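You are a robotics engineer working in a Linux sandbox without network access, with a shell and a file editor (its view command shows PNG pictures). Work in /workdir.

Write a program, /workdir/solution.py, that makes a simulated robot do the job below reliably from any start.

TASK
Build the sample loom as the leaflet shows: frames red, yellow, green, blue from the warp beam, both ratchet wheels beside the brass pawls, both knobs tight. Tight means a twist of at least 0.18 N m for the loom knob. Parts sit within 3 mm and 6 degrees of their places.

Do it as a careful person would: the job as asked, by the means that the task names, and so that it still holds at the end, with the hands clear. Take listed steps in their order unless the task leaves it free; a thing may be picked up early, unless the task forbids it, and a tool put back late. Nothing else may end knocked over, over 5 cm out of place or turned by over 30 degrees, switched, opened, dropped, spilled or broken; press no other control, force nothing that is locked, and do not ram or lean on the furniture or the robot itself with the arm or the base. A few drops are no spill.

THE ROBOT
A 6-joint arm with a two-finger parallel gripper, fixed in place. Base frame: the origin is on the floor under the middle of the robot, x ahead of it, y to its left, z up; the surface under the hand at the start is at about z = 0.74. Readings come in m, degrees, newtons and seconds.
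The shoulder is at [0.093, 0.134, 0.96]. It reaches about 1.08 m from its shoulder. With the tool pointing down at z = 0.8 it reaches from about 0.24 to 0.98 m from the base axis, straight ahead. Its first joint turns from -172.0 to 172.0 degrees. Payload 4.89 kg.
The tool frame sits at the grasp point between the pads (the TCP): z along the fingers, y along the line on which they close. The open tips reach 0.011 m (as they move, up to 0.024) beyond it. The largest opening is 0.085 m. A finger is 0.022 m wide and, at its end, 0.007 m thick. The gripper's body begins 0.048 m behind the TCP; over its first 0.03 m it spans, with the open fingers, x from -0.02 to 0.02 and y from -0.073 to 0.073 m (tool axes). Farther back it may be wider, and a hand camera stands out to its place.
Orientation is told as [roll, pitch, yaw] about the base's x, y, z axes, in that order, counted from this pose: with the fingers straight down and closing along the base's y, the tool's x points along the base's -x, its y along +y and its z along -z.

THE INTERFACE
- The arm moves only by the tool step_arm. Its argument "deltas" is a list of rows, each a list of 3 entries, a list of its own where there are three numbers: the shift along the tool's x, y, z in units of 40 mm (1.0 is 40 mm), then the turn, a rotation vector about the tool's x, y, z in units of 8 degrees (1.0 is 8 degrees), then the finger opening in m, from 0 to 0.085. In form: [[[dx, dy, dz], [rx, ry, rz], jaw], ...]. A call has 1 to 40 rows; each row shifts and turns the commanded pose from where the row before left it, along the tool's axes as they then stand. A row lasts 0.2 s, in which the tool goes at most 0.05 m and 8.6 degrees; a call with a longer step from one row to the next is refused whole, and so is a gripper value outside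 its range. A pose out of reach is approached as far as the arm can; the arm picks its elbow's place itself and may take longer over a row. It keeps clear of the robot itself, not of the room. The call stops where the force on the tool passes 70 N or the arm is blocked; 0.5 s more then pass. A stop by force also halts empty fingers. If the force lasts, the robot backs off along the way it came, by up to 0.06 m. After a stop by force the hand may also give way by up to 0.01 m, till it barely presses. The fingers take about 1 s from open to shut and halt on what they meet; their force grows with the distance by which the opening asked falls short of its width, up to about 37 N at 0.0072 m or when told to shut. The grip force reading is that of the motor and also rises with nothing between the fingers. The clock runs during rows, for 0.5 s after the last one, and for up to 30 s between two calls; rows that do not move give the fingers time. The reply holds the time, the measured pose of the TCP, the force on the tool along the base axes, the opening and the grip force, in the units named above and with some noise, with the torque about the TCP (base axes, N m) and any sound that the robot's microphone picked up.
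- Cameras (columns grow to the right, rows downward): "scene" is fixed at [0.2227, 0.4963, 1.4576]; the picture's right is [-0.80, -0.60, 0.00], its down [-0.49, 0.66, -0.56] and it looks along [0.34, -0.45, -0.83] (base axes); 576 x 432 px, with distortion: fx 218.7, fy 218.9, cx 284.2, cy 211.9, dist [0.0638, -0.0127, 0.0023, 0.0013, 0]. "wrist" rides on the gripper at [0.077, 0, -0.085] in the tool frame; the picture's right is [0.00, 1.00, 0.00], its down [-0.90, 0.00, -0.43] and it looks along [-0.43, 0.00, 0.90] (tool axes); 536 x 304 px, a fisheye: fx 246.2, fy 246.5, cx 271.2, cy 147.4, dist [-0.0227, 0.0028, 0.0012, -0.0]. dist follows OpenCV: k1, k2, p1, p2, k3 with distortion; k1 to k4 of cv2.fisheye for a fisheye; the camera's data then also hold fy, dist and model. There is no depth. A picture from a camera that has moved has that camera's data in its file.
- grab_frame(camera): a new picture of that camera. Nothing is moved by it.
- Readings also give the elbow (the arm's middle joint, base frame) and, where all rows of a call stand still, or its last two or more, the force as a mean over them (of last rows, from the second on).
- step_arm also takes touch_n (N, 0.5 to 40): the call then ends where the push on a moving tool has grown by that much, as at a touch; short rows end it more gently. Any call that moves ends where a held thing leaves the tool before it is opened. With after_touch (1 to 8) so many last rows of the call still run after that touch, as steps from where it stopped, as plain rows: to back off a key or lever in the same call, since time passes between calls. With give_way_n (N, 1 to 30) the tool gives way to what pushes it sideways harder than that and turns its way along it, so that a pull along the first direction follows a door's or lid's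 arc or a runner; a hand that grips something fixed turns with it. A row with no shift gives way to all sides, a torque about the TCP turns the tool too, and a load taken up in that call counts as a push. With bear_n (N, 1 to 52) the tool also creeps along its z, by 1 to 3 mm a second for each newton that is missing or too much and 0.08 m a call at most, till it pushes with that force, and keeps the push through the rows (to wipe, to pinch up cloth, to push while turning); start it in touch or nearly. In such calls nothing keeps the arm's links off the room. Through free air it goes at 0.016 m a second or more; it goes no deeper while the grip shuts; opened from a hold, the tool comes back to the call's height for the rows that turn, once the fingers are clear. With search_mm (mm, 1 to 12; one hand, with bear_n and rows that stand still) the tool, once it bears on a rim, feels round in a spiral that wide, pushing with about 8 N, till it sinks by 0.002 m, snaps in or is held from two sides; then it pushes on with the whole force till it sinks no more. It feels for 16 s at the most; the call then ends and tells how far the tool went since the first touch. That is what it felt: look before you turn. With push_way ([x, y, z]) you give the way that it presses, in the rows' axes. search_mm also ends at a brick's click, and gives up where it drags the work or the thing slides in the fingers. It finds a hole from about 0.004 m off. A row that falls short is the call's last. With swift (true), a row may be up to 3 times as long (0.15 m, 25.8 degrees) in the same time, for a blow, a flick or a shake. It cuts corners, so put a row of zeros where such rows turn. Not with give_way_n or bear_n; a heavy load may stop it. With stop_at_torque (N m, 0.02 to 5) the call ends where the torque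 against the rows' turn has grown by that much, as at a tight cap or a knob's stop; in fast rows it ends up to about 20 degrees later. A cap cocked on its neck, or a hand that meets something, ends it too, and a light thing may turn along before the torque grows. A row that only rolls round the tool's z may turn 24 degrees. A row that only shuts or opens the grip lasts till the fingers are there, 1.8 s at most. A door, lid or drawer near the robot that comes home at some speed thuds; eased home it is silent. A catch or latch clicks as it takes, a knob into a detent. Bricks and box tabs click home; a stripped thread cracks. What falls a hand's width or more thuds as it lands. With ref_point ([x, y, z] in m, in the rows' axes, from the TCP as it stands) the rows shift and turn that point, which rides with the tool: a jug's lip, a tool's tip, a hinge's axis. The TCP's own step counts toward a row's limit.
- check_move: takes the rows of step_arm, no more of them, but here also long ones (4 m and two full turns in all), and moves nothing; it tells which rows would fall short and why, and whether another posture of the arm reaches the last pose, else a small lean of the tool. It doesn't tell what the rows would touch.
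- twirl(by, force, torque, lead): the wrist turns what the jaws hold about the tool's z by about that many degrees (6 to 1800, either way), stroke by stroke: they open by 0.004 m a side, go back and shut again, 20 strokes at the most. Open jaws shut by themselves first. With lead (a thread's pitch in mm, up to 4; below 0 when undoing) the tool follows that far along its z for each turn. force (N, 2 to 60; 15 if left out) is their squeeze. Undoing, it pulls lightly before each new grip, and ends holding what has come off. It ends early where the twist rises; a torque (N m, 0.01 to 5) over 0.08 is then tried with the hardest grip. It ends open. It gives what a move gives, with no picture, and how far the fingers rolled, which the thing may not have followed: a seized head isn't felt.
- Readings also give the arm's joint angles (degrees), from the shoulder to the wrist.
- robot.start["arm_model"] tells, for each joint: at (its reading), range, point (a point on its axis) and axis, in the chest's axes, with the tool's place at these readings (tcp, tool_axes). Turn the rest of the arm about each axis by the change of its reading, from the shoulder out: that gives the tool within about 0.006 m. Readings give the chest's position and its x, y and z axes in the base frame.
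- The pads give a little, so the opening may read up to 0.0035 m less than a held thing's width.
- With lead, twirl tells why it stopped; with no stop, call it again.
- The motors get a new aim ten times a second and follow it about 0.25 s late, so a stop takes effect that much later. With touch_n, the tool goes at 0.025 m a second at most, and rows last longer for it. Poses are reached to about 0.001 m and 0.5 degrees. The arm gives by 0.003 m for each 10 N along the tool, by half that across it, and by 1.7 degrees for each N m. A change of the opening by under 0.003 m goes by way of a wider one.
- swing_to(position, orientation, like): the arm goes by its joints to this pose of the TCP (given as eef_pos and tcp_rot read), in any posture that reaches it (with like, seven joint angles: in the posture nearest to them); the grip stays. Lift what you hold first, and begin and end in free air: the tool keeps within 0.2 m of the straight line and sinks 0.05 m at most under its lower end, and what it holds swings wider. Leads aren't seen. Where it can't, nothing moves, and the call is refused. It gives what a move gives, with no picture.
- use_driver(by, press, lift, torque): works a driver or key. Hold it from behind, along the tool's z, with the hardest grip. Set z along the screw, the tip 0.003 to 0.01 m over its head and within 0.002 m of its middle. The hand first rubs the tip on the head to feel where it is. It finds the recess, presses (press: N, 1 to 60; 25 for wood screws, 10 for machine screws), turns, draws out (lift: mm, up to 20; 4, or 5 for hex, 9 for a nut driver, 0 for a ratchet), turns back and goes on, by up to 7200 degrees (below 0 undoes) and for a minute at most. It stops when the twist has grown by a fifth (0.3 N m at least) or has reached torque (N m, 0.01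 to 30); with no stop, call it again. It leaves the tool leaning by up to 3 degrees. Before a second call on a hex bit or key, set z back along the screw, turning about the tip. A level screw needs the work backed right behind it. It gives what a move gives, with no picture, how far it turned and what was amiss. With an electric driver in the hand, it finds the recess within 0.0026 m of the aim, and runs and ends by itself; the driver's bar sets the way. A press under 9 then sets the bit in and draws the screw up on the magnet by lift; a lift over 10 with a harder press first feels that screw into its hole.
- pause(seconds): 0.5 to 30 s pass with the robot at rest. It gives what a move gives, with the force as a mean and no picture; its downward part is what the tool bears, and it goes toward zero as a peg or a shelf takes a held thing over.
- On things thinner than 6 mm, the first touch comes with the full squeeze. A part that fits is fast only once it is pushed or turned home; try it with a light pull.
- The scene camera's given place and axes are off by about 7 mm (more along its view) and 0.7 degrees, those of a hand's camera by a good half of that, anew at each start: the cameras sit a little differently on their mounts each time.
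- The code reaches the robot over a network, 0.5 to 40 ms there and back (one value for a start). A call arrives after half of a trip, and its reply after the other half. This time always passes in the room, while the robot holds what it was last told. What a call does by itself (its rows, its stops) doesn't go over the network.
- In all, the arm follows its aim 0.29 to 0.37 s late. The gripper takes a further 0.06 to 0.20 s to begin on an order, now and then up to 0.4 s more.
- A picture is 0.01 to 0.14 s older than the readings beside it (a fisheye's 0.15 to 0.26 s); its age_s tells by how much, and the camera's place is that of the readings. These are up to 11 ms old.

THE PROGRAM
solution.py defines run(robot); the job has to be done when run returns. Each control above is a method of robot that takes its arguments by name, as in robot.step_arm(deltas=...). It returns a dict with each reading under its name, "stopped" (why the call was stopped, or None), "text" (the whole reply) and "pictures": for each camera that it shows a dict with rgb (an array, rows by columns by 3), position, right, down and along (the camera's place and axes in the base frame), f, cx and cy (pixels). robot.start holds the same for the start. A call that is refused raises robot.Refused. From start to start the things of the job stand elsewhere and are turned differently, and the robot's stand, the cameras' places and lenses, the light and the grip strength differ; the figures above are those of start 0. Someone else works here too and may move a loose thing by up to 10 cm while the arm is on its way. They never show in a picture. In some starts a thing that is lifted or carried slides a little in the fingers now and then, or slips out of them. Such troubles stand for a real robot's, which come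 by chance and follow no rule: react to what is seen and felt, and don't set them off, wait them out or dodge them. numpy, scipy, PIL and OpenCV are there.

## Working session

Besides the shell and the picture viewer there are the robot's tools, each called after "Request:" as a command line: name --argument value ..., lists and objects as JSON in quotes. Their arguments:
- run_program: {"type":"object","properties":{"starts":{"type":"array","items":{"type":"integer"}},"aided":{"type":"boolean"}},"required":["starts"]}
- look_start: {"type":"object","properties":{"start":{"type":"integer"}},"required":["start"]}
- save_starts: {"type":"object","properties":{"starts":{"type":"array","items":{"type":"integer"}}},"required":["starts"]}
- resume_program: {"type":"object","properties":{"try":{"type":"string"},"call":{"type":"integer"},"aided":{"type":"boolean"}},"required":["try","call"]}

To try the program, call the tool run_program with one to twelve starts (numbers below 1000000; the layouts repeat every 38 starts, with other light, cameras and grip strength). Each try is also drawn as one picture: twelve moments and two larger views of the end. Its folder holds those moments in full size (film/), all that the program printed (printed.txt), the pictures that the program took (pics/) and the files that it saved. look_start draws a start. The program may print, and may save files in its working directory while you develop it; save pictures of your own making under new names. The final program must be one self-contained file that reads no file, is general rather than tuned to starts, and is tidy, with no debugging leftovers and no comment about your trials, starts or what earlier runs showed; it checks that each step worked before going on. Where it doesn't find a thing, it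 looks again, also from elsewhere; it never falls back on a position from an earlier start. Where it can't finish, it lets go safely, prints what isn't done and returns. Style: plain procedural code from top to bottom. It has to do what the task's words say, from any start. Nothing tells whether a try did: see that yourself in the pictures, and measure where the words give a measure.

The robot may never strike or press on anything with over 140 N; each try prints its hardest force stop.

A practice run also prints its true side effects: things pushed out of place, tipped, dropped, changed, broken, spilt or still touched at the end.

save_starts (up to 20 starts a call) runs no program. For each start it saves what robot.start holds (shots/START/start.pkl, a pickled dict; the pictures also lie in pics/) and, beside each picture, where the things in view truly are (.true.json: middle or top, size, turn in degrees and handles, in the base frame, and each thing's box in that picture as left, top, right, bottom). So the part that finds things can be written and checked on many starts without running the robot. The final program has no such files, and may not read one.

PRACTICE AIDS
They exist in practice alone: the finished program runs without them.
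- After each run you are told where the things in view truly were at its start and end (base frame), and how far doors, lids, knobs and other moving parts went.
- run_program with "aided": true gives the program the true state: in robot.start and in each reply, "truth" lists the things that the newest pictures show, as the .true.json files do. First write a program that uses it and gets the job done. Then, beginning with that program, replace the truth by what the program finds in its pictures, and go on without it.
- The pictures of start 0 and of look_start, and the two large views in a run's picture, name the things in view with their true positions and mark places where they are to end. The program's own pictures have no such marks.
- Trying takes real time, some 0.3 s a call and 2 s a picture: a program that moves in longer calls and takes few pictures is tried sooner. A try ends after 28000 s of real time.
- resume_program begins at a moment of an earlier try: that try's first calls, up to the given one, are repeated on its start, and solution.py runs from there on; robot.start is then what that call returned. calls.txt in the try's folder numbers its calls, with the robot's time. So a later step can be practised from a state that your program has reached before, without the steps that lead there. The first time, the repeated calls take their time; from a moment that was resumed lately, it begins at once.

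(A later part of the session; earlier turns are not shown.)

```bash
cd /workdir && ls src dev && wc -l src/*.py && cat build.sh
```

```text
dev:
P.json
ba.py
cam.py
col.py
ed.py
ex1.py
ex2.py
ex3.py
ex4.py
h17.npy
lib0.py
loomfit.py
loomopt.py
meas.py
resume.py
show.sh
slides.py
src_v1
src_v2
src_v3
src_v4
src_v5
src_v6
stats.py
t_boards.py
t_cal.py
t_cal2.py
t_cal3.py
t_dims.py
t_find.py
t_grip.py
t_hand.py
t_lost.py
t_lost2.py
t_room.py
t_route.py
t_tip.py
t_tip2.py
t_tip3.py
t_tumble.py
t_tumble2.py
tools.py
tries.py
v.py
wheels.py
x1.py
x10.py
x2.py
x3.py
x4.py
x5.py
x6.py
x7.py
x8.py
x9.py
z_debug.py

src:
a_head.py
b_models.py
c_vision.py
d_find.py
e_motion.py
f_survey.py
g_pick.py
h_place.py
i_room.py
k_run.py
   72 src/a_head.py
  192 src/b_models.py
  241 src/c_vision.py
  251 src/d_find.py
  235 src/e_motion.py
  124 src/f_survey.py
  295 src/g_pick.py
  148 src/h_place.py
   60 src/i_room.py
   90 src/k_run.py
 1708 total
#!/bin/bash
# build.sh [final | extra.py]
cd /workdir
cat src/*.py > solution.py
if [ "$1" != final ]; then
  echo "WRAPPED='pick_up unscrew locate put_in let_go travel survey survey_the_back get_bearings tighten set_down look_for_loom look_around look_everywhere find_loom_again rake_clear take_hold make_room in_the_way final_check'.split()" >> solution.py
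  cat dev/z_debug.py >> solution.py
  [ -n "$1" ] && cat "$1" >> solution.py
fi
python3 -c "import ast;ast.parse(open('solution.py').read())" && wc -l solution.py
```

```bash
cd /workdir && cat src/a_head.py src/b_models.py
```

```text
"""Builds the sample loom: rollers, heddle frames, reed, reed rail, cross beams, castle board, knobs.

Everything is found with the wrist camera, by fitting the edges of solid models to its pictures.
Poses are 4 x 4 matrices in metres; the models are written in millimetres.
"""
from itertools import product
from types import SimpleNamespace

import cv2
import numpy as np
from scipy import ndimage
from scipy.spatial.transform import Rotation

MM = 0.001
DEG = np.pi / 180
TABLE_Z = 0.74
UP = np.array([0.0, 0.0, 1.0])


# ---------------------------------------------------------------- poses

def shift(x=0.0, y=0.0, z=0.0):
    pose = np.eye(4)
    pose[:3, 3] = x, y, z
    return pose


def turn(axis, degrees):
    pose = np.eye(4)
    pose[:3, :3] = Rotation.from_euler(axis, degrees, degrees=True).as_matrix()
    return pose


def twist(six):
    """The pose of a shift followed by a rotation vector."""
    pose = shift(*six[:3])
    pose[:3, :3] = cv2.Rodrigues(np.array(six[3:], float))[0]
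    return pose


def raised(pose, height):
    return shift(z=height) @ pose


def untwist(pose):
    return np.r_[pose[:3, 3], Rotation.from_matrix(pose[:3, :3]).as_rotvec()]


def inverse(pose):
    return np.linalg.inv(pose)


def carry(pose, points):
    return np.asarray(points) @ pose[:3, :3].T + pose[:3, 3]


def unit(vectors):
    return vectors / (np.linalg.norm(vectors, axis=-1, keepdims=True) + 1e-12)


def heading(vector):
    return np.degrees(np.arctan2(vector[1], vector[0]))


def wrap(degrees):
    return (degrees + 180) % 360 - 180


def angle_between(a, b):
    return np.degrees(np.arccos(np.clip(unit(a) @ unit(b), -1, 1)))


# ---------------------------------------------------------------- models

# A colour is log(red / green), log(blue / green) and log(green), each counted from the table's grey:
# first its usual value, then how far it strays. "any" stands for whatever lies behind a thing.
COLOURS = {
    "any": ((0, 0, 0), (99, 99, 99)),
    "wood": ((0.27, -0.33, -0.15), (0.11, 0.15, 0.8)),
    "walnut": ((0.21, -0.07, -0.65), (0.10, 0.11, 0.45)),
    "yarn": ((-0.14, 0.37, -0.7), (0.10, 0.15, 0.5)),
    "red": ((0.70, -0.02, -0.65), (0.22, 0.13, 0.6)),
    "yellow": ((0.16, -0.65, 0.1), (0.11, 0.30, 0.6)),
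    "green": ((-0.35, -0.24, -0.25), (0.15, 0.15, 0.6)),
    "blue": ((-0.27, 0.46, -0.5), (0.14, 0.17, 0.6)),
    "black": ((0.03, 0.05, -0.9), (0.07, 0.08, 0.42)),
    "knob": ((0.08, 0.04, -0.8), (0.07, 0.08, 0.5)),
    "brass": ((0.17, -0.45, -0.4), (0.12, 0.25, 0.8)),
    "steel": ((0.03, 0.0, 0.0), (0.15, 0.2, 1.5)),
    "hole": ((0.2, -0.15, -1.2), (0.4, 0.4, 1.2)),
    "board": ((-0.10, 0.16, -0.25), (0.06, 0.08, 0.5)),
    "paper": ((0.0, 0.03, 0.55), (0.10, 0.12, 0.3)),
    "table": ((0.0, 0.0, -0.05), (0.05, 0.06, 0.45)),
}
COLOUR_NAMES = list(COLOURS)
COLOUR_MEAN = np.array([COLOURS[name][0] for name in COLOUR_NAMES], np.float32)
COLOUR_SPREAD = np.array([COLOURS[name][1] for name in COLOUR_NAMES], np.float32)


def box(x, y, z, colour, axis=-1):
    """A box between these limits; with an axis, the cylinder along it that fills the box."""
    limits = np.sort(np.array([x, y, z], float), axis=1) * MM
    return SimpleNamespace(low=limits[:, 0], high=limits[:, 1], colour=COLOUR_NAMES.index(colour), axis=axis)


def rod(x, diameter, colour):
    return box(x, (-diameter / 2, diameter / 2), (-diameter / 2, diameter / 2), colour, axis=0)


def peg(x, y, z, diameter, colour):
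    return box((x - diameter / 2, x + diameter / 2), (y - diameter / 2, y + diameter / 2), z, colour, axis=2)


def model(solids, spacing, fewest=2):
    """The solids with points along their edges and rims, and the edges' directions there."""
    points, tangents = [], []
    for solid in solids:
        middle, half = (solid.low + solid.high) / 2, (solid.high - solid.low) / 2
        for along in range(3) if solid.axis < 0 else [solid.axis]:
            a, b, c = np.roll(np.eye(3), -along, axis=0)
            if solid.axis < 0:
                count = max(fewest, round(2 * half[along] / (spacing * MM)))
                steps = (np.arange(count) + 0.5) / count * 2 - 1
                for corner in (b + c, b - c, c - b, -b - c):
                    points.append(middle + (steps[:, None] * a + corner) * half)
                    tangents.append(np.tile(a, (count, 1)))
            else:
                count = max(12, round(2 * np.pi * (half @ b) / (spacing * MM)))
                angles = np.arange(count)[:, None] * 2 * np.pi / count
                for end in (a, -a):
                    points.append(middle + (end + np.cos(angles) * b + np.sin(angles) * c) * half)
                    tangents.append(np.cos(angles) * c - np.sin(angles) * b)
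    low, high = np.min([s.low for s in solids], axis=0), np.max([s.high for s in solids], axis=0)
    return SimpleNamespace(solids=solids, points=np.vstack(points), tangents=np.vstack(tangents),
                           spacing=spacing * MM, low=low, high=high)


def distance_to(shape, points):
    """How far these points in the model's frame are from its solids; below 0 inside them."""
    least = np.inf
    for solid in shape.solids:
        offset, half = np.abs(points - (solid.low + solid.high) / 2), (solid.high - solid.low) / 2
        beyond = offset - half
        if solid.axis >= 0:
            radial = np.linalg.norm(np.delete(offset, solid.axis, axis=1), axis=1)
            beyond = np.c_[beyond[:, solid.axis], radial - half[solid.axis - 1]]
        least = np.minimum(least, np.linalg.norm(np.maximum(beyond, 0), axis=1) + np.minimum(beyond.max(axis=1), 0))
    return least


def loom_model():
    """x runs from the warp beam to the take-up roller, z up from the table; the pawls are on the -y side."""
    solids = [box((-151, 151), (-82, 82), (0, 17), "wood")]
    ribs = [-61] + [slot + side * 4.6 for slot in (-45, -25, -5, 15) for side in (-1, 1)] + [31]
    for side in (1, -1):
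        wall, inner = (side * 66, side * 82), (side * 57.2, side * 66)
        solids += [box((-151, 151), wall, (17, 39), "wood"), box((-61, 31), wall, (57, 117), "wood"),
                   box((-61, 31), inner, (17, 31), "wood"), box((52, 74), wall, (57, 96.6), "walnut"),
                   peg(-15, side * 74, (117, 136), 5.5, "steel"), peg(63, side * 74, (96.6, 109.5), 5, "steel")]
        solids += [box(x, wall, (39, 57), "wood") for x in ((-151, -105.8), (-94.2, 96.8), (108.4, 151))]
        solids += [box(ribs[i:i + 2], inner, (31, 116), "wood") for i in range(0, 10, 2)]
        for end in (1, -1):
            solids += [box((end * 129.2, end * 151), wall, (57, 81), "wood"),
                       peg(end * 140, side * 74, (81, 93.6), 5, "steel"),
                       box((63 + end * 4.8, 63 + end * 11), inner, (17, 96.6), "walnut")]
    return model(solids, 5)


def roller_model(*winding):
    """x runs along the axle, the ratchet wheel is at -x."""
    return model([*winding, rod((-62, 62), 28, "wood"), rod((-86, 86), 10, "steel"), rod((-90, -86), 30, "brass")], 3)


def frame_model(height, colour):
    """Two bars and two posts; the notches where they meet stand for the bevelled corners."""
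    top = height / 2
    return model([box((-62.4, 62.4), (-4, 4), (side * top, side * (top - 10.3)), colour) for side in (1, -1)]
                 + [box((side * 64.7, side * 54.7), (-4, 4), (2.3 - top, top - 2.3), colour) for side in (1, -1)], 3, 12)


def bar_model(width, height, colour):
    holes = [peg(x, 0, (-height / 2 - 0.05, height / 2 + 0.05), 7.4, "hole") for x in (-74, 74)]
    return model([box((-86, 86), (-width / 2, width / 2), (-height / 2, height / 2), colour)] + holes, 2.5)


def board_model(half, rows, ends, top):
    """A plate on which parts are laid out, with two slotted walls."""
    walls = [box(ends, row, (9, top), "board") for row in rows]
    board = model([box((-half, half), (-150, 150), (0, 9), "board")] + walls, 8)
    board.walls = model(walls, 20)
    return board


def part(name, kind, shape, x, z, drop, y=0):
    """x, y and z give the part's place in the loom; it goes down into that place from drop higher up.

    Its rests are the ways in which it can lie, each with the quarter turns that bring it upright.
    """
    body = shape.solids[0]
    half = body.high if kind == "roller" else shape.high
    rests = [(0, np.eye(4))]
    if kind != "roller":
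        rests += [(2 if kind == "knob" else 0, turn("x", 180)), (1, turn("y", 90)), (1, turn("y", -90))]
    if kind in ("frame", "bar"):
        rests += [(2, turn("x", 90)), (2, turn("x", -90))]
    return SimpleNamespace(name=name, kind=kind, shape=shape, colour=body.colour, half=half, rests=rests,
                           place=shift(x * MM, y * MM, z * MM) @ turn("z", 90), drop=drop * MM,
                           pose=None, strayed_to=None, loose=kind == "knob", done=False)


def spun(item, pose, direction):
    """A round part's pose, turned about its own axis till its y lies nearest to this direction."""
    x, y, z = direction @ pose[:3, :3]
    if item.kind == "roller":
        return pose @ turn("x", heading([y, z]))
    return pose @ turn("z", heading([y, -x])) if item.kind == "knob" else pose


def stances(item, pose):
    """The ways in which the part may count as lying, the nearest first.

    Each is its quarter turns from upright, its frame turned z upward, and that frame's turn back.
    """
    pose = spun(item, pose, np.cross(UP, pose[:3, 2 if item.kind == "knob" else 0]))
    options = [(turns, pose @ rest.T, rest) for turns, rest in item.rests]
    options.sort(key=lambda option: -option[1][2, 2] - 0.2 * (option[0] == 0))
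    return options[:1] + [option for option in options[1:] if option[1][2, 2] > 0.45]


def half_sizes(item, rest):
    return np.abs(rest[:3, :3]) @ item.half


def parts_list():
    """The parts in the leaflet's order."""
    beam = bar_model(22, 18, "wood")
    knob = model([peg(0, 0, (-4, 9), 27.3, "knob"), peg(0, 0, (-9, -4), 18, "knob"),
                  peg(0, 0, (-9.05, 9.05), 7.4, "hole")], 1.5)
    return [part("warp beam", "roller", roller_model(rod((-49.5, 49.5), 41.3, "yarn")), -100, 44.8, 18),
            part("take-up roller", "roller", roller_model(), 102.6, 44.8, 18),
            part("red heddle frame", "frame", frame_model(80, "red"), -45, 71.8, 85),
            part("yellow heddle frame", "frame", frame_model(80, "yellow"), -25, 71.8, 85),
            part("green heddle frame", "frame", frame_model(80, "green"), -5, 71.8, 85),
            part("blue heddle frame", "frame", frame_model(80, "blue"), 15, 71.8, 85),
            part("reed", "frame", frame_model(64, "black"), 63, 63.8, 65),
            part("reed rail", "bar", bar_model(20, 16, "walnut"), 63, 105.4, 12),
            part("back cross beam", "bar", beam, -140, 90.8, 12),
            part("front cross beam", "bar", beam, 140, 90.8, 12),
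            part("castle board", "bar", bar_model(50, 12, "wood"), -15, 123.8, 18),
            part("first knob", "knob", knob, -15, 138.8, 6, y=74),
            part("second knob", "knob", knob, -15, 138.8, 6, y=-74)]


LOOM = loom_model()
LOOM_BULK = model([box((-153, 153), (-86, 84), (0, 60), "wood")]
                  + [box(x, (side * 56, side * 84), (0, top), "wood") for side in (1, -1)
                     for x, top in (((-63, 33), 118), ((50, 76), 108), ((128, 153), 92), ((-153, -128), 92))], 20)
BOARDS = [board_model(120, ((14, 26), (114, 126)), (-109, 109), 33),
          board_model(130, ((-34, -26), (114, 122)), (-122, -8), 40)]
LEAFLET = model([box((-210, 210), (0, 310), (-3, 0), "paper")], 10)
LEAFLET_SLOPE = 59
BENCH_LENGTH, BENCH_DEPTH = 1.32, 0.78
```

```bash
cd /workdir && cat src/c_vision.py
```

```text
# ---------------------------------------------------------------- pictures

def tip_reach(gap):
    """How far the finger tips reach beyond the TCP at this opening."""
    return np.sqrt(0.0571 ** 2 - (gap / 2 - 0.0049) ** 2) - 0.0325


def camera_pose(raw):
    pose = shift(*raw["position"])
    pose[:3, :3] = Rotation.from_matrix(np.stack([raw["right"], raw["down"], raw["along"]], axis=1)).as_matrix()
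    return pose


def to_pixels(lens, points):
    """Where points in the camera's frame show in the fisheye picture."""
    radius = np.hypot(points[..., 0], points[..., 1]) + 1e-12
    angle = np.arctan2(radius, points[..., 2])
    square, k = angle * angle, lens.dist
    scale = angle * (1 + square * (k[0] + square * (k[1] + square * (k[2] + square * k[3])))) / radius
    return points[..., :2] * scale[..., None] * lens.focal + lens.centre


def eye(picture):
    """The camera's true pose: the given one, corrected by the calibration of its mount."""
    return picture.given @ picture.lens.correction


def project(picture, points):
    return to_pixels(picture.lens, carry(inverse(eye(picture)), points))


def sample(image, pixels):
    flat = np.ascontiguousarray(pixels.reshape(-1, pixels.shape[-2], 2), np.float32)
    values = cv2.remap(image, flat, None, cv2.INTER_LINEAR)
    return values.reshape(pixels.shape[:-1] + image.shape[2:])


def free_view(lens, gap, shape):
    """1 where the picture shows the room, 0 on the fingers and outside the lens's circle."""
    free = np.zeros(shape, np.uint8)
    cv2.circle(free, (shape[1] // 2, shape[0] // 2), shape[1] // 2 - 8, 1, -1)
    free[:2] = free[-24:] = 0
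    tip, pad = tip_reach(gap), gap / 2
    slices = [(0.011, pad, pad + 0.0075, tip), (0.011, pad, pad + 0.008, tip - 0.03),
              (0.0145, pad, pad + 0.027, tip - 0.034), (0.02, pad, pad + 0.034, tip - 0.05),
              (0.02, 0.0, pad + 0.034, -0.048), (0.02, 0.0, 0.075, -0.07)]
    hand, to_camera = np.zeros(shape, np.uint8), inverse(lens.mount @ lens.correction)
    for side in (1, -1):
        for pair in zip(slices, slices[1:]):
            corners = [(x, side * y, z) for half, inner, outer, z in pair for x in (half, -half) for y in (inner, outer)]
            pixels = to_pixels(lens, carry(to_camera, corners))
            cv2.fillConvexPoly(hand, cv2.convexHull(pixels.round().astype(np.int32)), 1)
    free[cv2.dilate(hand, np.ones((lens.margin, lens.margin), np.uint8)) > 0] = 0
    slot = [(-0.011, side * (pad - 0.0008), z) for side in (1, -1) for z in (tip, -0.033)]
    if pad > 0.002 and lens.margin < 10:
        cv2.fillConvexPoly(free, cv2.convexHull(to_pixels(lens, carry(to_camera, slot)).round().astype(np.int32)), 1)
    return free.astype(np.float32)


def table_grey(seen, fingers):
    """The commonest of these colours that a grey table may have; the fingers' colour tells the camera's tint."""
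    few, usual = seen[::25], np.r_[fingers[:2] + [0.01, -0.07], 4.95]
    crowd = (np.abs(few[:, None] - few) < [0.03, 0.03, 0.3]).all(axis=2).mean(axis=1)
    oddness = (((few - usual) / [0.03, 0.04, 0.25]) ** 2).sum(axis=1) / 2
    grey = few[(np.log(crowd) - oddness).argmax()]
    for _ in range(2):
        grey = np.median(seen[(np.abs(seen - grey) < [0.04, 0.04, 0.6]).all(axis=1)], axis=0)
    return grey


def prepare(lens, raw, gap):
    """A picture with its colours counted from the table's grey."""
    rgb = cv2.GaussianBlur(raw["rgb"].astype(np.float32), (0, 0), 0.6)
    logs = np.log(rgb + 4)
    colours = np.dstack([logs[..., 0] - logs[..., 1], logs[..., 2] - logs[..., 1], logs[..., 1]])
    free = free_view(lens, gap, rgb.shape[:2])
    given, seen = camera_pose(raw), colours[::3, ::3][free[::3, ::3] > 0]
    if len(lens.greys) < 9:
        fingers = [(x, side * (gap / 2 + y), z) for side in (1, -1) for x in (0, 0.005, 0.01)
                   for y in np.linspace(0.006, 0.018, 4) for z in np.linspace(-0.035, -0.018, 4)]
        fingers = sample(colours, to_pixels(lens, carry(inverse(lens.mount), fingers)))
        lens.greys.append(table_grey(seen, np.median(fingers, axis=0)))
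    grey = np.median(lens.greys, axis=0)
    near = (np.abs(seen - grey) < [0.04, 0.04, 0.6]).all(axis=1)
    if near.mean() > 0.03:
        grey[2] = (grey[2] + np.median(seen[near, 2])) / 2
    return SimpleNamespace(lens=lens, rgb=rgb, colours=(colours - grey).astype(np.float32), free=free,
                           given=given, tool=given @ inverse(lens.mount))


def likeness(colours, index):
    """From 0 to 1, how much these colours look like the listed colour with this index."""
    distance = (((colours - COLOUR_MEAN[index]) / COLOUR_SPREAD[index]) ** 2).sum(axis=-1)
    return 1 / (1 + (distance / 2.5) ** 2)


# ---------------------------------------------------------------- fitting models to pictures

def cast(solids, origin, rays):
    """For each ray: the distance to the first solid, its colour and a number for the face that is hit."""
    depth = np.full(len(rays), np.inf)
    colour, face = np.zeros(len(rays), int), np.full(len(rays), -1)
    rays = np.where(np.abs(rays) < 1e-9, 1e-9, rays).T.copy()
    for solid in solids:
        one, other = (solid.low - origin)[:, None] / rays, (solid.high - origin)[:, None] / rays
        enter, leave = np.minimum(one, other), np.maximum(one, other)
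        if solid.axis >= 0:
            across = [axis for axis in range(3) if axis != solid.axis]
            offset = (origin - (solid.low + solid.high) / 2)[across]
            radius = (solid.high - solid.low)[across[0]] / 2
            a, b = (rays[across] ** 2).sum(axis=0), offset @ rays[across]
            square = b * b - a * (offset @ offset - radius ** 2)
            root = np.where(square > 0, np.sqrt(np.abs(square)), -1.0)
            enter[across], leave[across] = (-b - root) / a, (-b + root) / a
        near = enter.max(axis=0)
        hit = (near < leave.min(axis=0)) & (near > 0) & (near < depth)
        depth[hit], colour[hit], face[hit] = near[hit], solid.colour, enter[:, hit].argmax(axis=0)
    return depth, colour, face


def unhidden(pose, origin, rays, distance, blockers):
    """For each ray in the frame of this pose, whether it gets this far before it meets one of these things."""
    free = np.ones(len(rays), bool)
    for shape, other in blockers:
        change = inverse(other) @ pose
        free &= cast(shape.solids, carry(change, origin), rays @ change[:3, :3].T)[0] > distance - 2 * MM
    return free


def outlines(shape, origin):
    """The model's edge points, with those along which its cylinders turn away from this viewpoint."""
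    points, tangents = [shape.points], [shape.tangents]
    for solid in shape.solids:
        if solid.axis >= 0:
            middle, half = (solid.low + solid.high) / 2, (solid.high - solid.low) / 2
            axis, radius = np.eye(3)[solid.axis], half[(solid.axis + 1) % 3]
            outward = (origin - middle) * (1 - axis)
            cosine = radius / (np.linalg.norm(outward) + 1e-9)
            if cosine < 1:
                count = max(2, round(2 * half[solid.axis] / shape.spacing))
                line = middle + ((np.arange(count) + 0.5) / count * 2 - 1)[:, None] * axis * half
                for sine in np.sqrt(1 - cosine ** 2) * np.array([1, -1]):
                    points.append(line + radius * (cosine * unit(outward) + sine * np.cross(axis, unit(outward))))
                    tangents.append(np.tile(axis, (count, 1)))
    return np.vstack(points), np.vstack(tangents)


def visible_edges(picture, shape, pose, blockers=(), creases=True):
    """The edge points that this picture should show, with the colours on their two sides."""
    to_camera = inverse(eye(picture)) @ pose
    origin = inverse(to_camera)[:3, 3]
    points, tangents = outlines(shape, origin)
    sight = points - origin
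    distance = np.linalg.norm(sight, axis=1)
    across = np.cross(tangents, unit(sight))
    keep = np.linalg.norm(across, axis=1) > 0.05
    across = unit(across) * distance[:, None] / picture.lens.focal[0]
    for pixels in (-3, 3):
        keep &= sample(picture.free, to_pixels(picture.lens, carry(to_camera, points + pixels * across))) > 0.99
    points, tangents, sight, distance, across = (values[keep] for values in (points, tangents, sight, distance, across))
    rays = np.vstack([unit(sight + pixels * across) for pixels in (0, -0.3, 0.3, -2, 2)])
    depth, colour, face = (part.reshape(5, -1) for part in cast(shape.solids, origin, rays))
    depth = np.minimum(depth, 9.0)
    keep = depth[0] > distance - 0.7 * MM
    keep &= (colour[1] != colour[2]) | ((face[1] != face[2]) | (np.abs(depth[1] - depth[2]) > 5 * MM)) & creases
    for near, far in ((1, 3), (2, 4)):
        keep &= (colour[near] == colour[far]) & ((face[near] == face[far]) | (not creases))
    keep &= unhidden(pose, origin, rays, np.tile(distance, 5), blockers).reshape(5, -1).all(axis=0)
    return SimpleNamespace(points=points[keep], tangents=tangents[keep], across=across[keep], sides=colour[1:3, keep])


def match_edges(picture, edges, pose, reach):
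    """Looks across each edge point, up to reach pixels far, for the step in colour that suits it."""
    to_camera = inverse(eye(picture)) @ pose
    pixels, ahead, aside = (to_pixels(picture.lens, carry(to_camera, edges.points + step))
                            for step in (0, edges.tangents * 1e-4, edges.across))
    along = unit(ahead - pixels)
    normal = along[:, ::-1] * [1, -1]
    normal *= np.sign(((aside - pixels) * normal).sum(axis=1))[:, None]
    steps = np.arange(-2 * reach - 5, 2 * reach + 6) / 2
    line = pixels[:, None] + steps[None, :, None] * normal[:, None]
    rgb, colours = (sum(sample(image, line + k * along[:, None]) for k in (-1, 0, 1)) / 3
                    for image in (picture.rgb, picture.colours))
    free = sample(picture.free, line) > 0.99
    slope = np.linalg.norm(rgb[:, 2:] - rgb[:, :-2], axis=2)
    left, here, right = slope[:, 3:-5], slope[:, 4:-4], slope[:, 5:-3]
    contrast = np.linalg.norm((colours[:, 8:-2] - colours[:, 2:-8]) * [2.5, 2.5, 1], axis=2)
    score = contrast / (contrast + 0.25) * ((here >= left) & (here > right) & free[:, 10:] & free[:, :-10])
    first, second = edges.sides[0][:, None], edges.sides[1][:, None]
    before, after = colours[:, :-10], colours[:, 10:]
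    score *= (0.1 + 0.9 * likeness(before, first)) * (0.1 + 0.9 * likeness(after, second))
    score *= 1 - 0.5 * np.where(first == 0, likeness(before, second), np.where(second == 0, likeness(after, first), 0))
    best = (score / (1 + (steps[5:-5] / reach) ** 2)).argmax(axis=1)
    left, here, right, score = (values[np.arange(len(best)), best] for values in (left, here, right, score))
    offset = steps[5:-5][best] + np.clip(0.25 * (right - left) / (2 * here - left - right + 1e-6), -0.5, 0.5)
    return SimpleNamespace(points=edges.points, normal=normal, offset=offset, score=score,
                           target=((pixels * normal).sum(axis=1) + offset))


def misfit(lens, to_camera, match):
    return (to_pixels(lens, carry(to_camera, match.points)) * match.normal).sum(axis=1) - match.target


def fit(pictures, shape, pose, sigma, reaches, blockers=(), mount_sigma=None, pivot=np.eye(4), creases=True):
    """Moves the pose till the model's edges lie on those in the pictures.

    sigma is how far the pose may be from the given one, in mm and degrees along the axes of the pivot, a frame
    in the model. With mount_sigma the camera's mount is calibrated too. Returns the pose and, from 0 to 1, how well
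    the pictures bear it out.
    """
    lens, first = pictures[0].lens, pose
    sigma = np.r_[sigma, mount_sigma] if mount_sigma else np.array(sigma)
    sigma = sigma * np.resize([MM] * 3 + [DEG] * 3, len(sigma))
    nudges = [pivot @ twist(step) @ inverse(pivot) for step in np.eye(6) * 1e-5]
    quality = 0.0
    for reach in reaches:
        views = [(picture, visible_edges(picture, shape, pose, blockers, creases)) for picture in pictures]
        views = [(picture, match_edges(picture, edges, pose, reach)) for picture, edges in views if len(edges.points)]
        scores = np.concatenate([[]] + [match.score for _, match in views])
        if len(scores) < 8:
            return pose, 0.0
        for scale in np.array([0.6, 0.35, 0.2, 0.2]) * max(reach, 2.5):
            errors, slopes = [], []
            for picture, match in views:
                to_camera = inverse(eye(picture)) @ pose
                moved = [to_camera @ nudge for nudge in nudges]
                moved += [inverse(nudge) @ to_camera for nudge in nudges if mount_sigma]
                errors.append(misfit(lens, to_camera, match))
                slopes.append(np.stack([misfit(lens, other, match) - errors[-1] for other in moved], axis=1) / 1e-5)
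            errors, slopes = np.concatenate(errors), np.vstack(slopes)
            weights = scores / (1 + (errors / scale) ** 2) ** 2 / scale ** 2 * 0.5
            away = np.r_[untwist(inverse(first @ pivot) @ pose @ pivot), untwist(lens.correction)][:len(sigma)]
            step = -np.linalg.solve(slopes.T @ (slopes * weights[:, None]) + np.diag(sigma ** -2),
                                    slopes.T @ (errors * weights) + away / sigma ** 2)
            pose = pose @ pivot @ twist(step[:6]) @ inverse(pivot)
            if mount_sigma:
                lens.correction = lens.correction @ twist(step[6:])
        quality = np.mean(np.minimum(scores / 0.4, 1) / (1 + (errors / 0.9) ** 4))
    return pose, float(quality)
```

```bash
cd /workdir && cat src/d_find.py
```

```text
# ---------------------------------------------------------------- finding things

FLAT = (20, 20, 0.02, 0.01, 0.01, 10)
LOOSE = (15, 15, 10, 12, 12, 12)
MAP_CELL = 0.004
SCATTER = np.random.default_rng(0).uniform(-0.8, 0.8, (60, 3))


def grid_points(frame, size, cell):
    """The world points of a grid in the frame's x-y plane, around its origin."""
    x, y = np.meshgrid(*[(np.arange(round(side / cell)) - round(side / cell) // 2) * cell for side in size])
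    return carry(frame, np.dstack([x, y, 0 * x]))


def open_view(picture, blockers, like=None):
    """1 where neither the fingers nor these things show; with a colour, only their pieces that look like it count."""
    free = picture.free.copy()
    for shape, pose in blockers:
        for solid in shape.solids:
            if like is not None and likeness(COLOUR_MEAN[solid.colour], like) < 0.25:
                continue
            inside = ((shape.points > solid.low - 1e-6) & (shape.points < solid.high + 1e-6)).all(axis=1)
            seen = carry(inverse(eye(picture)) @ pose, shape.points[inside])
            seen = seen[unit(seen)[:, 2] > 0.2]
            if len(seen) > 2:
                cv2.fillConvexPoly(free, cv2.convexHull(to_pixels(picture.lens, seen).round().astype(np.int32)), 0)
    return free


def top_view(pictures, images, points, blockers=()):
    """The images, one for each picture, laid on these points and averaged; close views count most."""
    total, weights = 0, 0
    for picture, image in zip(pictures, images):
        pixels = project(picture, points)
        sight = eye(picture)[:3, 3] - points
        weight = sample(open_view(picture, blockers), pixels) * (0.3 / np.linalg.norm(sight, axis=-1)) ** 5
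        total, weights = total + weight * sample(image, pixels), weights + weight
    return (total / (weights + 1e-9)).astype(np.float32), weights > 1e-4


def likely_poses(pictures, colour, size, frame, span, cell, count, blockers=(), rim=0.008):
    """The poses in the frame's level plane at which a patch of this colour and size stands out best."""
    points = grid_points(frame, span, cell)
    like, _ = top_view(pictures, [likeness(picture.colours, colour) for picture in pictures], points, blockers)
    half = int((np.hypot(size[0], size[1]) / 2 + rim) / cell) + 1
    y, x = np.mgrid[-half:half + 1, -half:half + 1] * cell
    best, best_yaw = np.full(like.shape, -1.0), np.zeros(like.shape)
    for yaw in np.arange(0, 180, 3.0) if size[0] != size[1] else [0.0]:
        u, v = x * np.cos(yaw * DEG) + y * np.sin(yaw * DEG), y * np.cos(yaw * DEG) - x * np.sin(yaw * DEG)
        outside = np.maximum(np.abs(u) - size[0] / 2, np.abs(v) - size[1] / 2)
        if size[0] == size[1]:
            outside = np.hypot(u, v) - size[0] / 2
        inner, ring = outside < 0, (outside > cell / 2) & (outside < rim + cell / 2)
        score = cv2.filter2D(like, -1, (inner / inner.sum() - ring / ring.sum()).astype(np.float32),
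                             borderType=cv2.BORDER_REPLICATE)
        best_yaw[score > best] = yaw
        best = np.maximum(best, score)
    poses = []
    while len(poses) < count and best.max() > 0.08:
        row, column = np.unravel_index(best.argmax(), best.shape)
        poses.append(shift(*points[row, column]) @ turn("z", heading(frame[:3, 0]) + best_yaw[row, column]))
        x, y, _ = np.moveaxis(carry(inverse(poses[-1]), points), -1, 0)
        best[(np.abs(x) < max(size[0] / 3, 0.02)) & (np.abs(y) < max(size[1] / 2, 0.012))] = -1
    return poses


def tumbled_poses(pictures, item, middle, blockers, in_front):
    """The poses near this point, however the part lies, at which it best fills what all pictures show in its colour.

    With in_front it may also lie in front of those blockers that differ from it in colour.
    """
    cell, random = 0.004, np.random.default_rng(0)
    points = np.stack([grid_points(shift(*middle[:2], TABLE_Z + z), (0.44, 0.44), cell) for z in np.arange(-0.006, 0.18, cell)])
    room, views = 1.0, 0
    for picture in pictures:
        pixels = project(picture, points)
        like = likeness(picture.colours, item.colour)
        shown = open_view(picture, blockers, item.colour) * (like > 0.5) * in_front
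        seen = sample(np.maximum(open_view(picture, blockers), shown), pixels) > (0.5 if in_front else 0.99)
        room, views = np.minimum(room, np.where(seen, sample(like, pixels), 1)), views + seen
    room = (room * np.minimum(views / 2, 1) ** 2).astype(np.float32)
    probes = random.uniform(item.shape.low - 0.012, item.shape.high + 0.012, (4000, 3))
    distance = distance_to(item.shape, probes)
    inside = (distance < -0.002) & (distance_to(model([s for s in item.shape.solids if s.colour == item.colour], 50), probes) < 0)
    probes = np.vstack([probes[inside][:48], probes[(distance > 0.005) & (distance < 0.011)][:48]])
    seeds = points.reshape(-1, 3)[random.choice(room.size, 4096, p=(room.ravel() + 1e-6) ** 2 / ((room + 1e-6) ** 2).sum())]
    spins = Rotation.random(len(seeds), random).as_matrix()
    places = seeds - np.einsum("nij,nj->ni", spins, probes[random.integers(48, size=len(seeds))])
    for blur, rounds in ((2.0, 8), (2.0, 12), (1.5, 16), (1.2, 24), (0.8, 40), (0.6, 60)):
        volume, best = ndimage.gaussian_filter(room, blur), np.full(len(places), -np.inf)
        volume[:2] = -1
        for size in np.r_[0, random.uniform(0.2, 1.5, rounds) * blur]:
            new_places = places + random.normal(0, 0.003 * size, places.shape)
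            new_spins = spins @ Rotation.from_rotvec(random.normal(0, 5 * DEG * size, places.shape)).as_matrix()
            cells = ((probes @ new_spins.transpose(0, 2, 1) + new_places[:, None] - points[0, 0, 0]) / cell + 0.5).astype(int)
            values = volume[tuple(np.clip(cells[..., ::-1], 0, np.array(room.shape) - 1).T)]
            score = values[:48].mean(axis=0) - 0.7 * np.maximum(values[48:], 0).mean(axis=0)
            better = score > best
            places[better], spins[better], best[better] = new_places[better], new_spins[better], score[better]
        order = np.argsort(-best)[:len(best) // 2]
        places, spins = places[order], spins[order]
    poses = []
    for place, spin in zip(places, spins):
        pose = np.block([[spin, place[:, None]], [0, 0, 0, 1]])
        if all(np.abs(distance_to(item.shape, carry(inverse(other) @ pose, probes[:48]))).mean() > 0.006 for other in poses):
            poses.append(pose)
    return poses[:5]


def best_fit(pictures, shape, poses, sigma, reaches, blockers=()):
    fits = [fit(pictures, shape, pose, sigma, reaches, blockers) for pose in poses]
    return max(fits, key=lambda result: result[1], default=(None, 0.0))


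def find_loom(pictures, middle, span, blockers=()):
    """The loom's pose and how well the pictures bear it out."""
    spots = likely_poses(pictures, COLOUR_NAMES.index("wood"), (0.31, 0.175), shift(*middle[:2], TABLE_Z + 0.05),
                         (span, span), 0.006, 2, rim=0.03)
    poses = [spot @ shift(z=-0.05) @ turn("z", flip + off) for spot in spots for flip in (0, 180) for off in (-7, 7)]
    return best_fit(pictures, LOOM, poses, (40, 40, 0.02, 0.01, 0.01, 20), (20, 14, 10, 6, 3), blockers)


def find_bench(pictures, middle):
    """The bench's frame: origin in the middle of its front edge, y towards its back."""
    images = [likeness(picture.colours, COLOUR_NAMES.index("table")) for picture in pictures]
    cell, best = 0.004, (-1, None)
    frame = shift(middle[0], middle[1], TABLE_Z) @ turn("z", heading(middle) - 90)
    like, seen = top_view(pictures, images, grid_points(frame, (1.6, 1.6), cell))
    for yaw in np.arange(-60, 60, 0.5):
        spin = cv2.getRotationMatrix2D((200, 200), yaw, 1)
        rows, known = (cv2.warpAffine(image, spin, (400, 400))[80:200] for image in (like, seen.astype(np.float32)))
        step = ((rows[3:] - rows[:-3]) * known[3:] * known[:-3]).sum(axis=1)
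        if step.max() > best[0]:
            best = step.max(), frame @ turn("z", yaw) @ shift(y=(step.argmax() + 81.5 - 200) * cell)
    frame = best[1]
    points = grid_points(frame @ shift(y=0.25), (2.4, 0.46), cell)
    slopes = []
    for picture in pictures:
        pixels = project(picture, points)
        light, free = sample(picture.colours[..., 2].copy(), pixels), sample(picture.free, pixels)
        weight = (free[:, 3:] * free[:, :-3] > 0.99) / np.linalg.norm(eye(picture)[:3, 3] - points, axis=-1)[:, 3:] ** 4
        slopes.append((np.clip(light[:, 3:] - light[:, :-3], -0.3, 0.3) * weight, weight))
    slope = np.median(sum(s for s, _ in slopes) / (sum(w for _, w in slopes) + 1e-9), axis=0)
    apart = round(BENCH_LENGTH / cell)
    start = (slope[:-apart] - slope[apart:]).argmax()
    return frame @ shift((start + 1.5 - points.shape[1] // 2) * cell + BENCH_LENGTH / 2)


def find_leaflet(pictures, bench, blockers):
    """The pose of the leaflet's sheet, or None."""
    x, y = np.meshgrid(np.linspace(-0.2, 0.2, 9), (0.008, 0.05, 0.1))
    inner = np.c_[x.ravel(), y.ravel(), 0 * x.ravel()]
    outer = np.array([(x, -0.015, 0) for x in np.linspace(-0.2, 0.2, 9)]
                     + [(x, y, 0) for x in (-0.23, 0.23) for y in (0.01, 0.05, 0.1)])
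    marks = carry(turn("x", LEAFLET_SLOPE), np.vstack([inner, outer]))
    feet = grid_points(bench @ shift(y=0.5), (0.9, 0.4), 0.012).reshape(-1, 1, 3)
    images = [np.clip(picture.colours[..., 2], 0, 0.6) for picture in pictures]
    best = -1, None
    for yaw in np.arange(-30, 31, 4):
        spin = (bench @ turn("z", yaw))[:3, :3]
        light, _ = top_view(pictures, images, feet + marks @ spin.T)
        score = light[:, :len(inner)].mean(axis=1) - light[:, len(inner):].mean(axis=1)
        if score.max() > best[0]:
            best = score.max(), shift(*feet[score.argmax(), 0] - bench[:3, 3]) @ bench @ turn("z", yaw)
    pose, quality = fit(pictures, LEAFLET, best[1] @ turn("x", LEAFLET_SLOPE), (15, 8, 15, 1, 3, 3), (12, 8, 4), blockers)
    return pose if quality > 0.15 else None


def find_boards(pictures, bench, blockers):
    """The shapes and poses of the boards on which the parts are laid out."""
    boards = []
    for spot in likely_poses(pictures, COLOUR_NAMES.index("board"), (0.25, 0.3), bench @ shift(0, BENCH_DEPTH / 2, 0.009),
                             (BENCH_LENGTH, BENCH_DEPTH), 0.006, 2, blockers, rim=0.02):
        near = sorted(pictures, key=lambda picture: np.linalg.norm((eye(picture) - spot)[:3, 3]))[:4]
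        fits = [(shape, *fit(near, shape, raised(spot, -0.009) @ turn("z", spin), FLAT, (14, 8, 5, 3, 2), blockers))
                for shape in BOARDS for spin in range(0, 360, 90)]
        shape, pose, quality = max(fits, key=lambda result: result[2] + 0.02 * result[1][:3, 0] @ bench[:3, 0])
        boards += [(shape, pose)] * (quality > 0.3)
        print(np.round(sorted(f[2] for f in fits)[::-1][:4], 2), end=' ')
    return boards


def map_bare_table(pictures, bench):
    """A map of the bench: its points, and for each how far around it the table is bare."""
    points = grid_points(bench @ shift(y=BENCH_DEPTH / 2), (BENCH_LENGTH, BENCH_DEPTH), MAP_CELL)
    like, seen = top_view(pictures, [likeness(p.colours, COLOUR_NAMES.index("table")) for p in pictures], points)
    bare = np.pad((cv2.medianBlur(like, 5) > 0.5) & seen, 1).astype(np.uint8)
    return points, cv2.distanceTransform(bare, cv2.DIST_L2, 5)[1:-1, 1:-1] * MAP_CELL


def surface_match(pictures, shape, pose, blockers):
    """From 0 to 1, how well the pictures show the model's main colour where it stands.

    It tells little where another thing of that colour lies behind.
    """
    main, total, weights = shape.solids[0].colour, 0.0, 0.0
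    for picture in pictures:
        origin = carry(inverse(pose), eye(picture)[:3, 3])
        rays = unit(np.vstack([(s.low + s.high + (s.high - s.low) * SCATTER) / 2 for s in shape.solids]) - origin)
        depth, colour, _ = cast(shape.solids, origin, rays)
        keep = np.isfinite(depth) & (colour == main) & unhidden(pose, origin, rays, depth, blockers)
        if keep.any():
            pixels = project(picture, carry(pose, origin + rays[keep] * depth[keep, None]))
            weight = (sample(picture.free, pixels) > 0.99) * (0.05 + sample(open_view(picture, blockers, main), pixels))
            total, weights = total + weight @ likeness(sample(picture.colours, pixels), main), weights + weight.sum()
    return float(total / (weights + 0.5))


def clearest(pictures, point, count, blockers):
    """The nearest pictures that show this point."""
    showing = [p for p in pictures if sample(open_view(p, blockers), project(p, [point]))[0] > 0.99]
    return sorted(showing, key=lambda picture: np.linalg.norm(eye(picture)[:3, 3] - point))[:count]


def judge(pictures, item, pose, reaches, blockers):
    """The part's pose fitted from this one, and how well its edges and colours show there.

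    A slight lean is hard to see, so the part counts as level unless a lean fits clearly better.
    """
    pose, quality = fit(pictures, item.shape, pose, LOOSE, reaches, blockers)
    _, frame, rest = stances(item, pose)[0]
    long = half_sizes(item, rest)[0] > 0.045
    along = frame[:3, 0] * [1, 1, long]
    level = shift(*frame[:3, 3]) @ turn("z", heading(along)) @ turn("y", angle_between(along, UP) - 90)
    if item.kind != "roller" and angle_between(level[:3, 2], frame[:3, 2]) < 15:
        sigma = np.r_[LOOSE[:3], np.array([0.05, 12 if long else 0.05, 12]) @ np.abs(rest[:3, :3])]
        other = fit(pictures, item.shape, level @ rest, sigma, reaches[-3:], blockers)
        pose, quality = other if other[1] > quality - 0.05 else (pose, quality)
    turns, frame, rest = stances(item, pose)[0]
    pose = frame @ rest if turns else frame
    return pose, quality * np.sqrt(surface_match(pictures, item.shape, pose, blockers))


def find_part(pictures, item, bench, blockers):
    """The poses on the bench at which the pictures may show this part, each with its quality.

    A part that has strayed may have fallen over.
    """
    results = []
    for _, rest in item.rests[:1] + item.rests[4:5] * (item.strayed_to is not None):
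        half = half_sizes(item, rest)
        rise = 0 if item.kind == "roller" else half[2]
        height = (0.026 if item.kind == "roller" else 0.013 if half[2] > 0.03 else 0.006) + 2 * rise
        for spot in likely_poses(pictures, item.colour, 2 * half, bench @ shift(0, BENCH_DEPTH / 2 - 0.01, height),
                                 (BENCH_LENGTH, BENCH_DEPTH + 0.02), 0.0025, 10, blockers):
            near = clearest(pictures, spot[:3, 3], 3, blockers)
            results += [judge(near, item, raised(spot, -rise) @ turn("z", flip) @ rest, (8, 5, 3, 2), blockers)
                        for flip in ((0, 180) if item.kind == "roller" else (0,)) if near]
    return results
```

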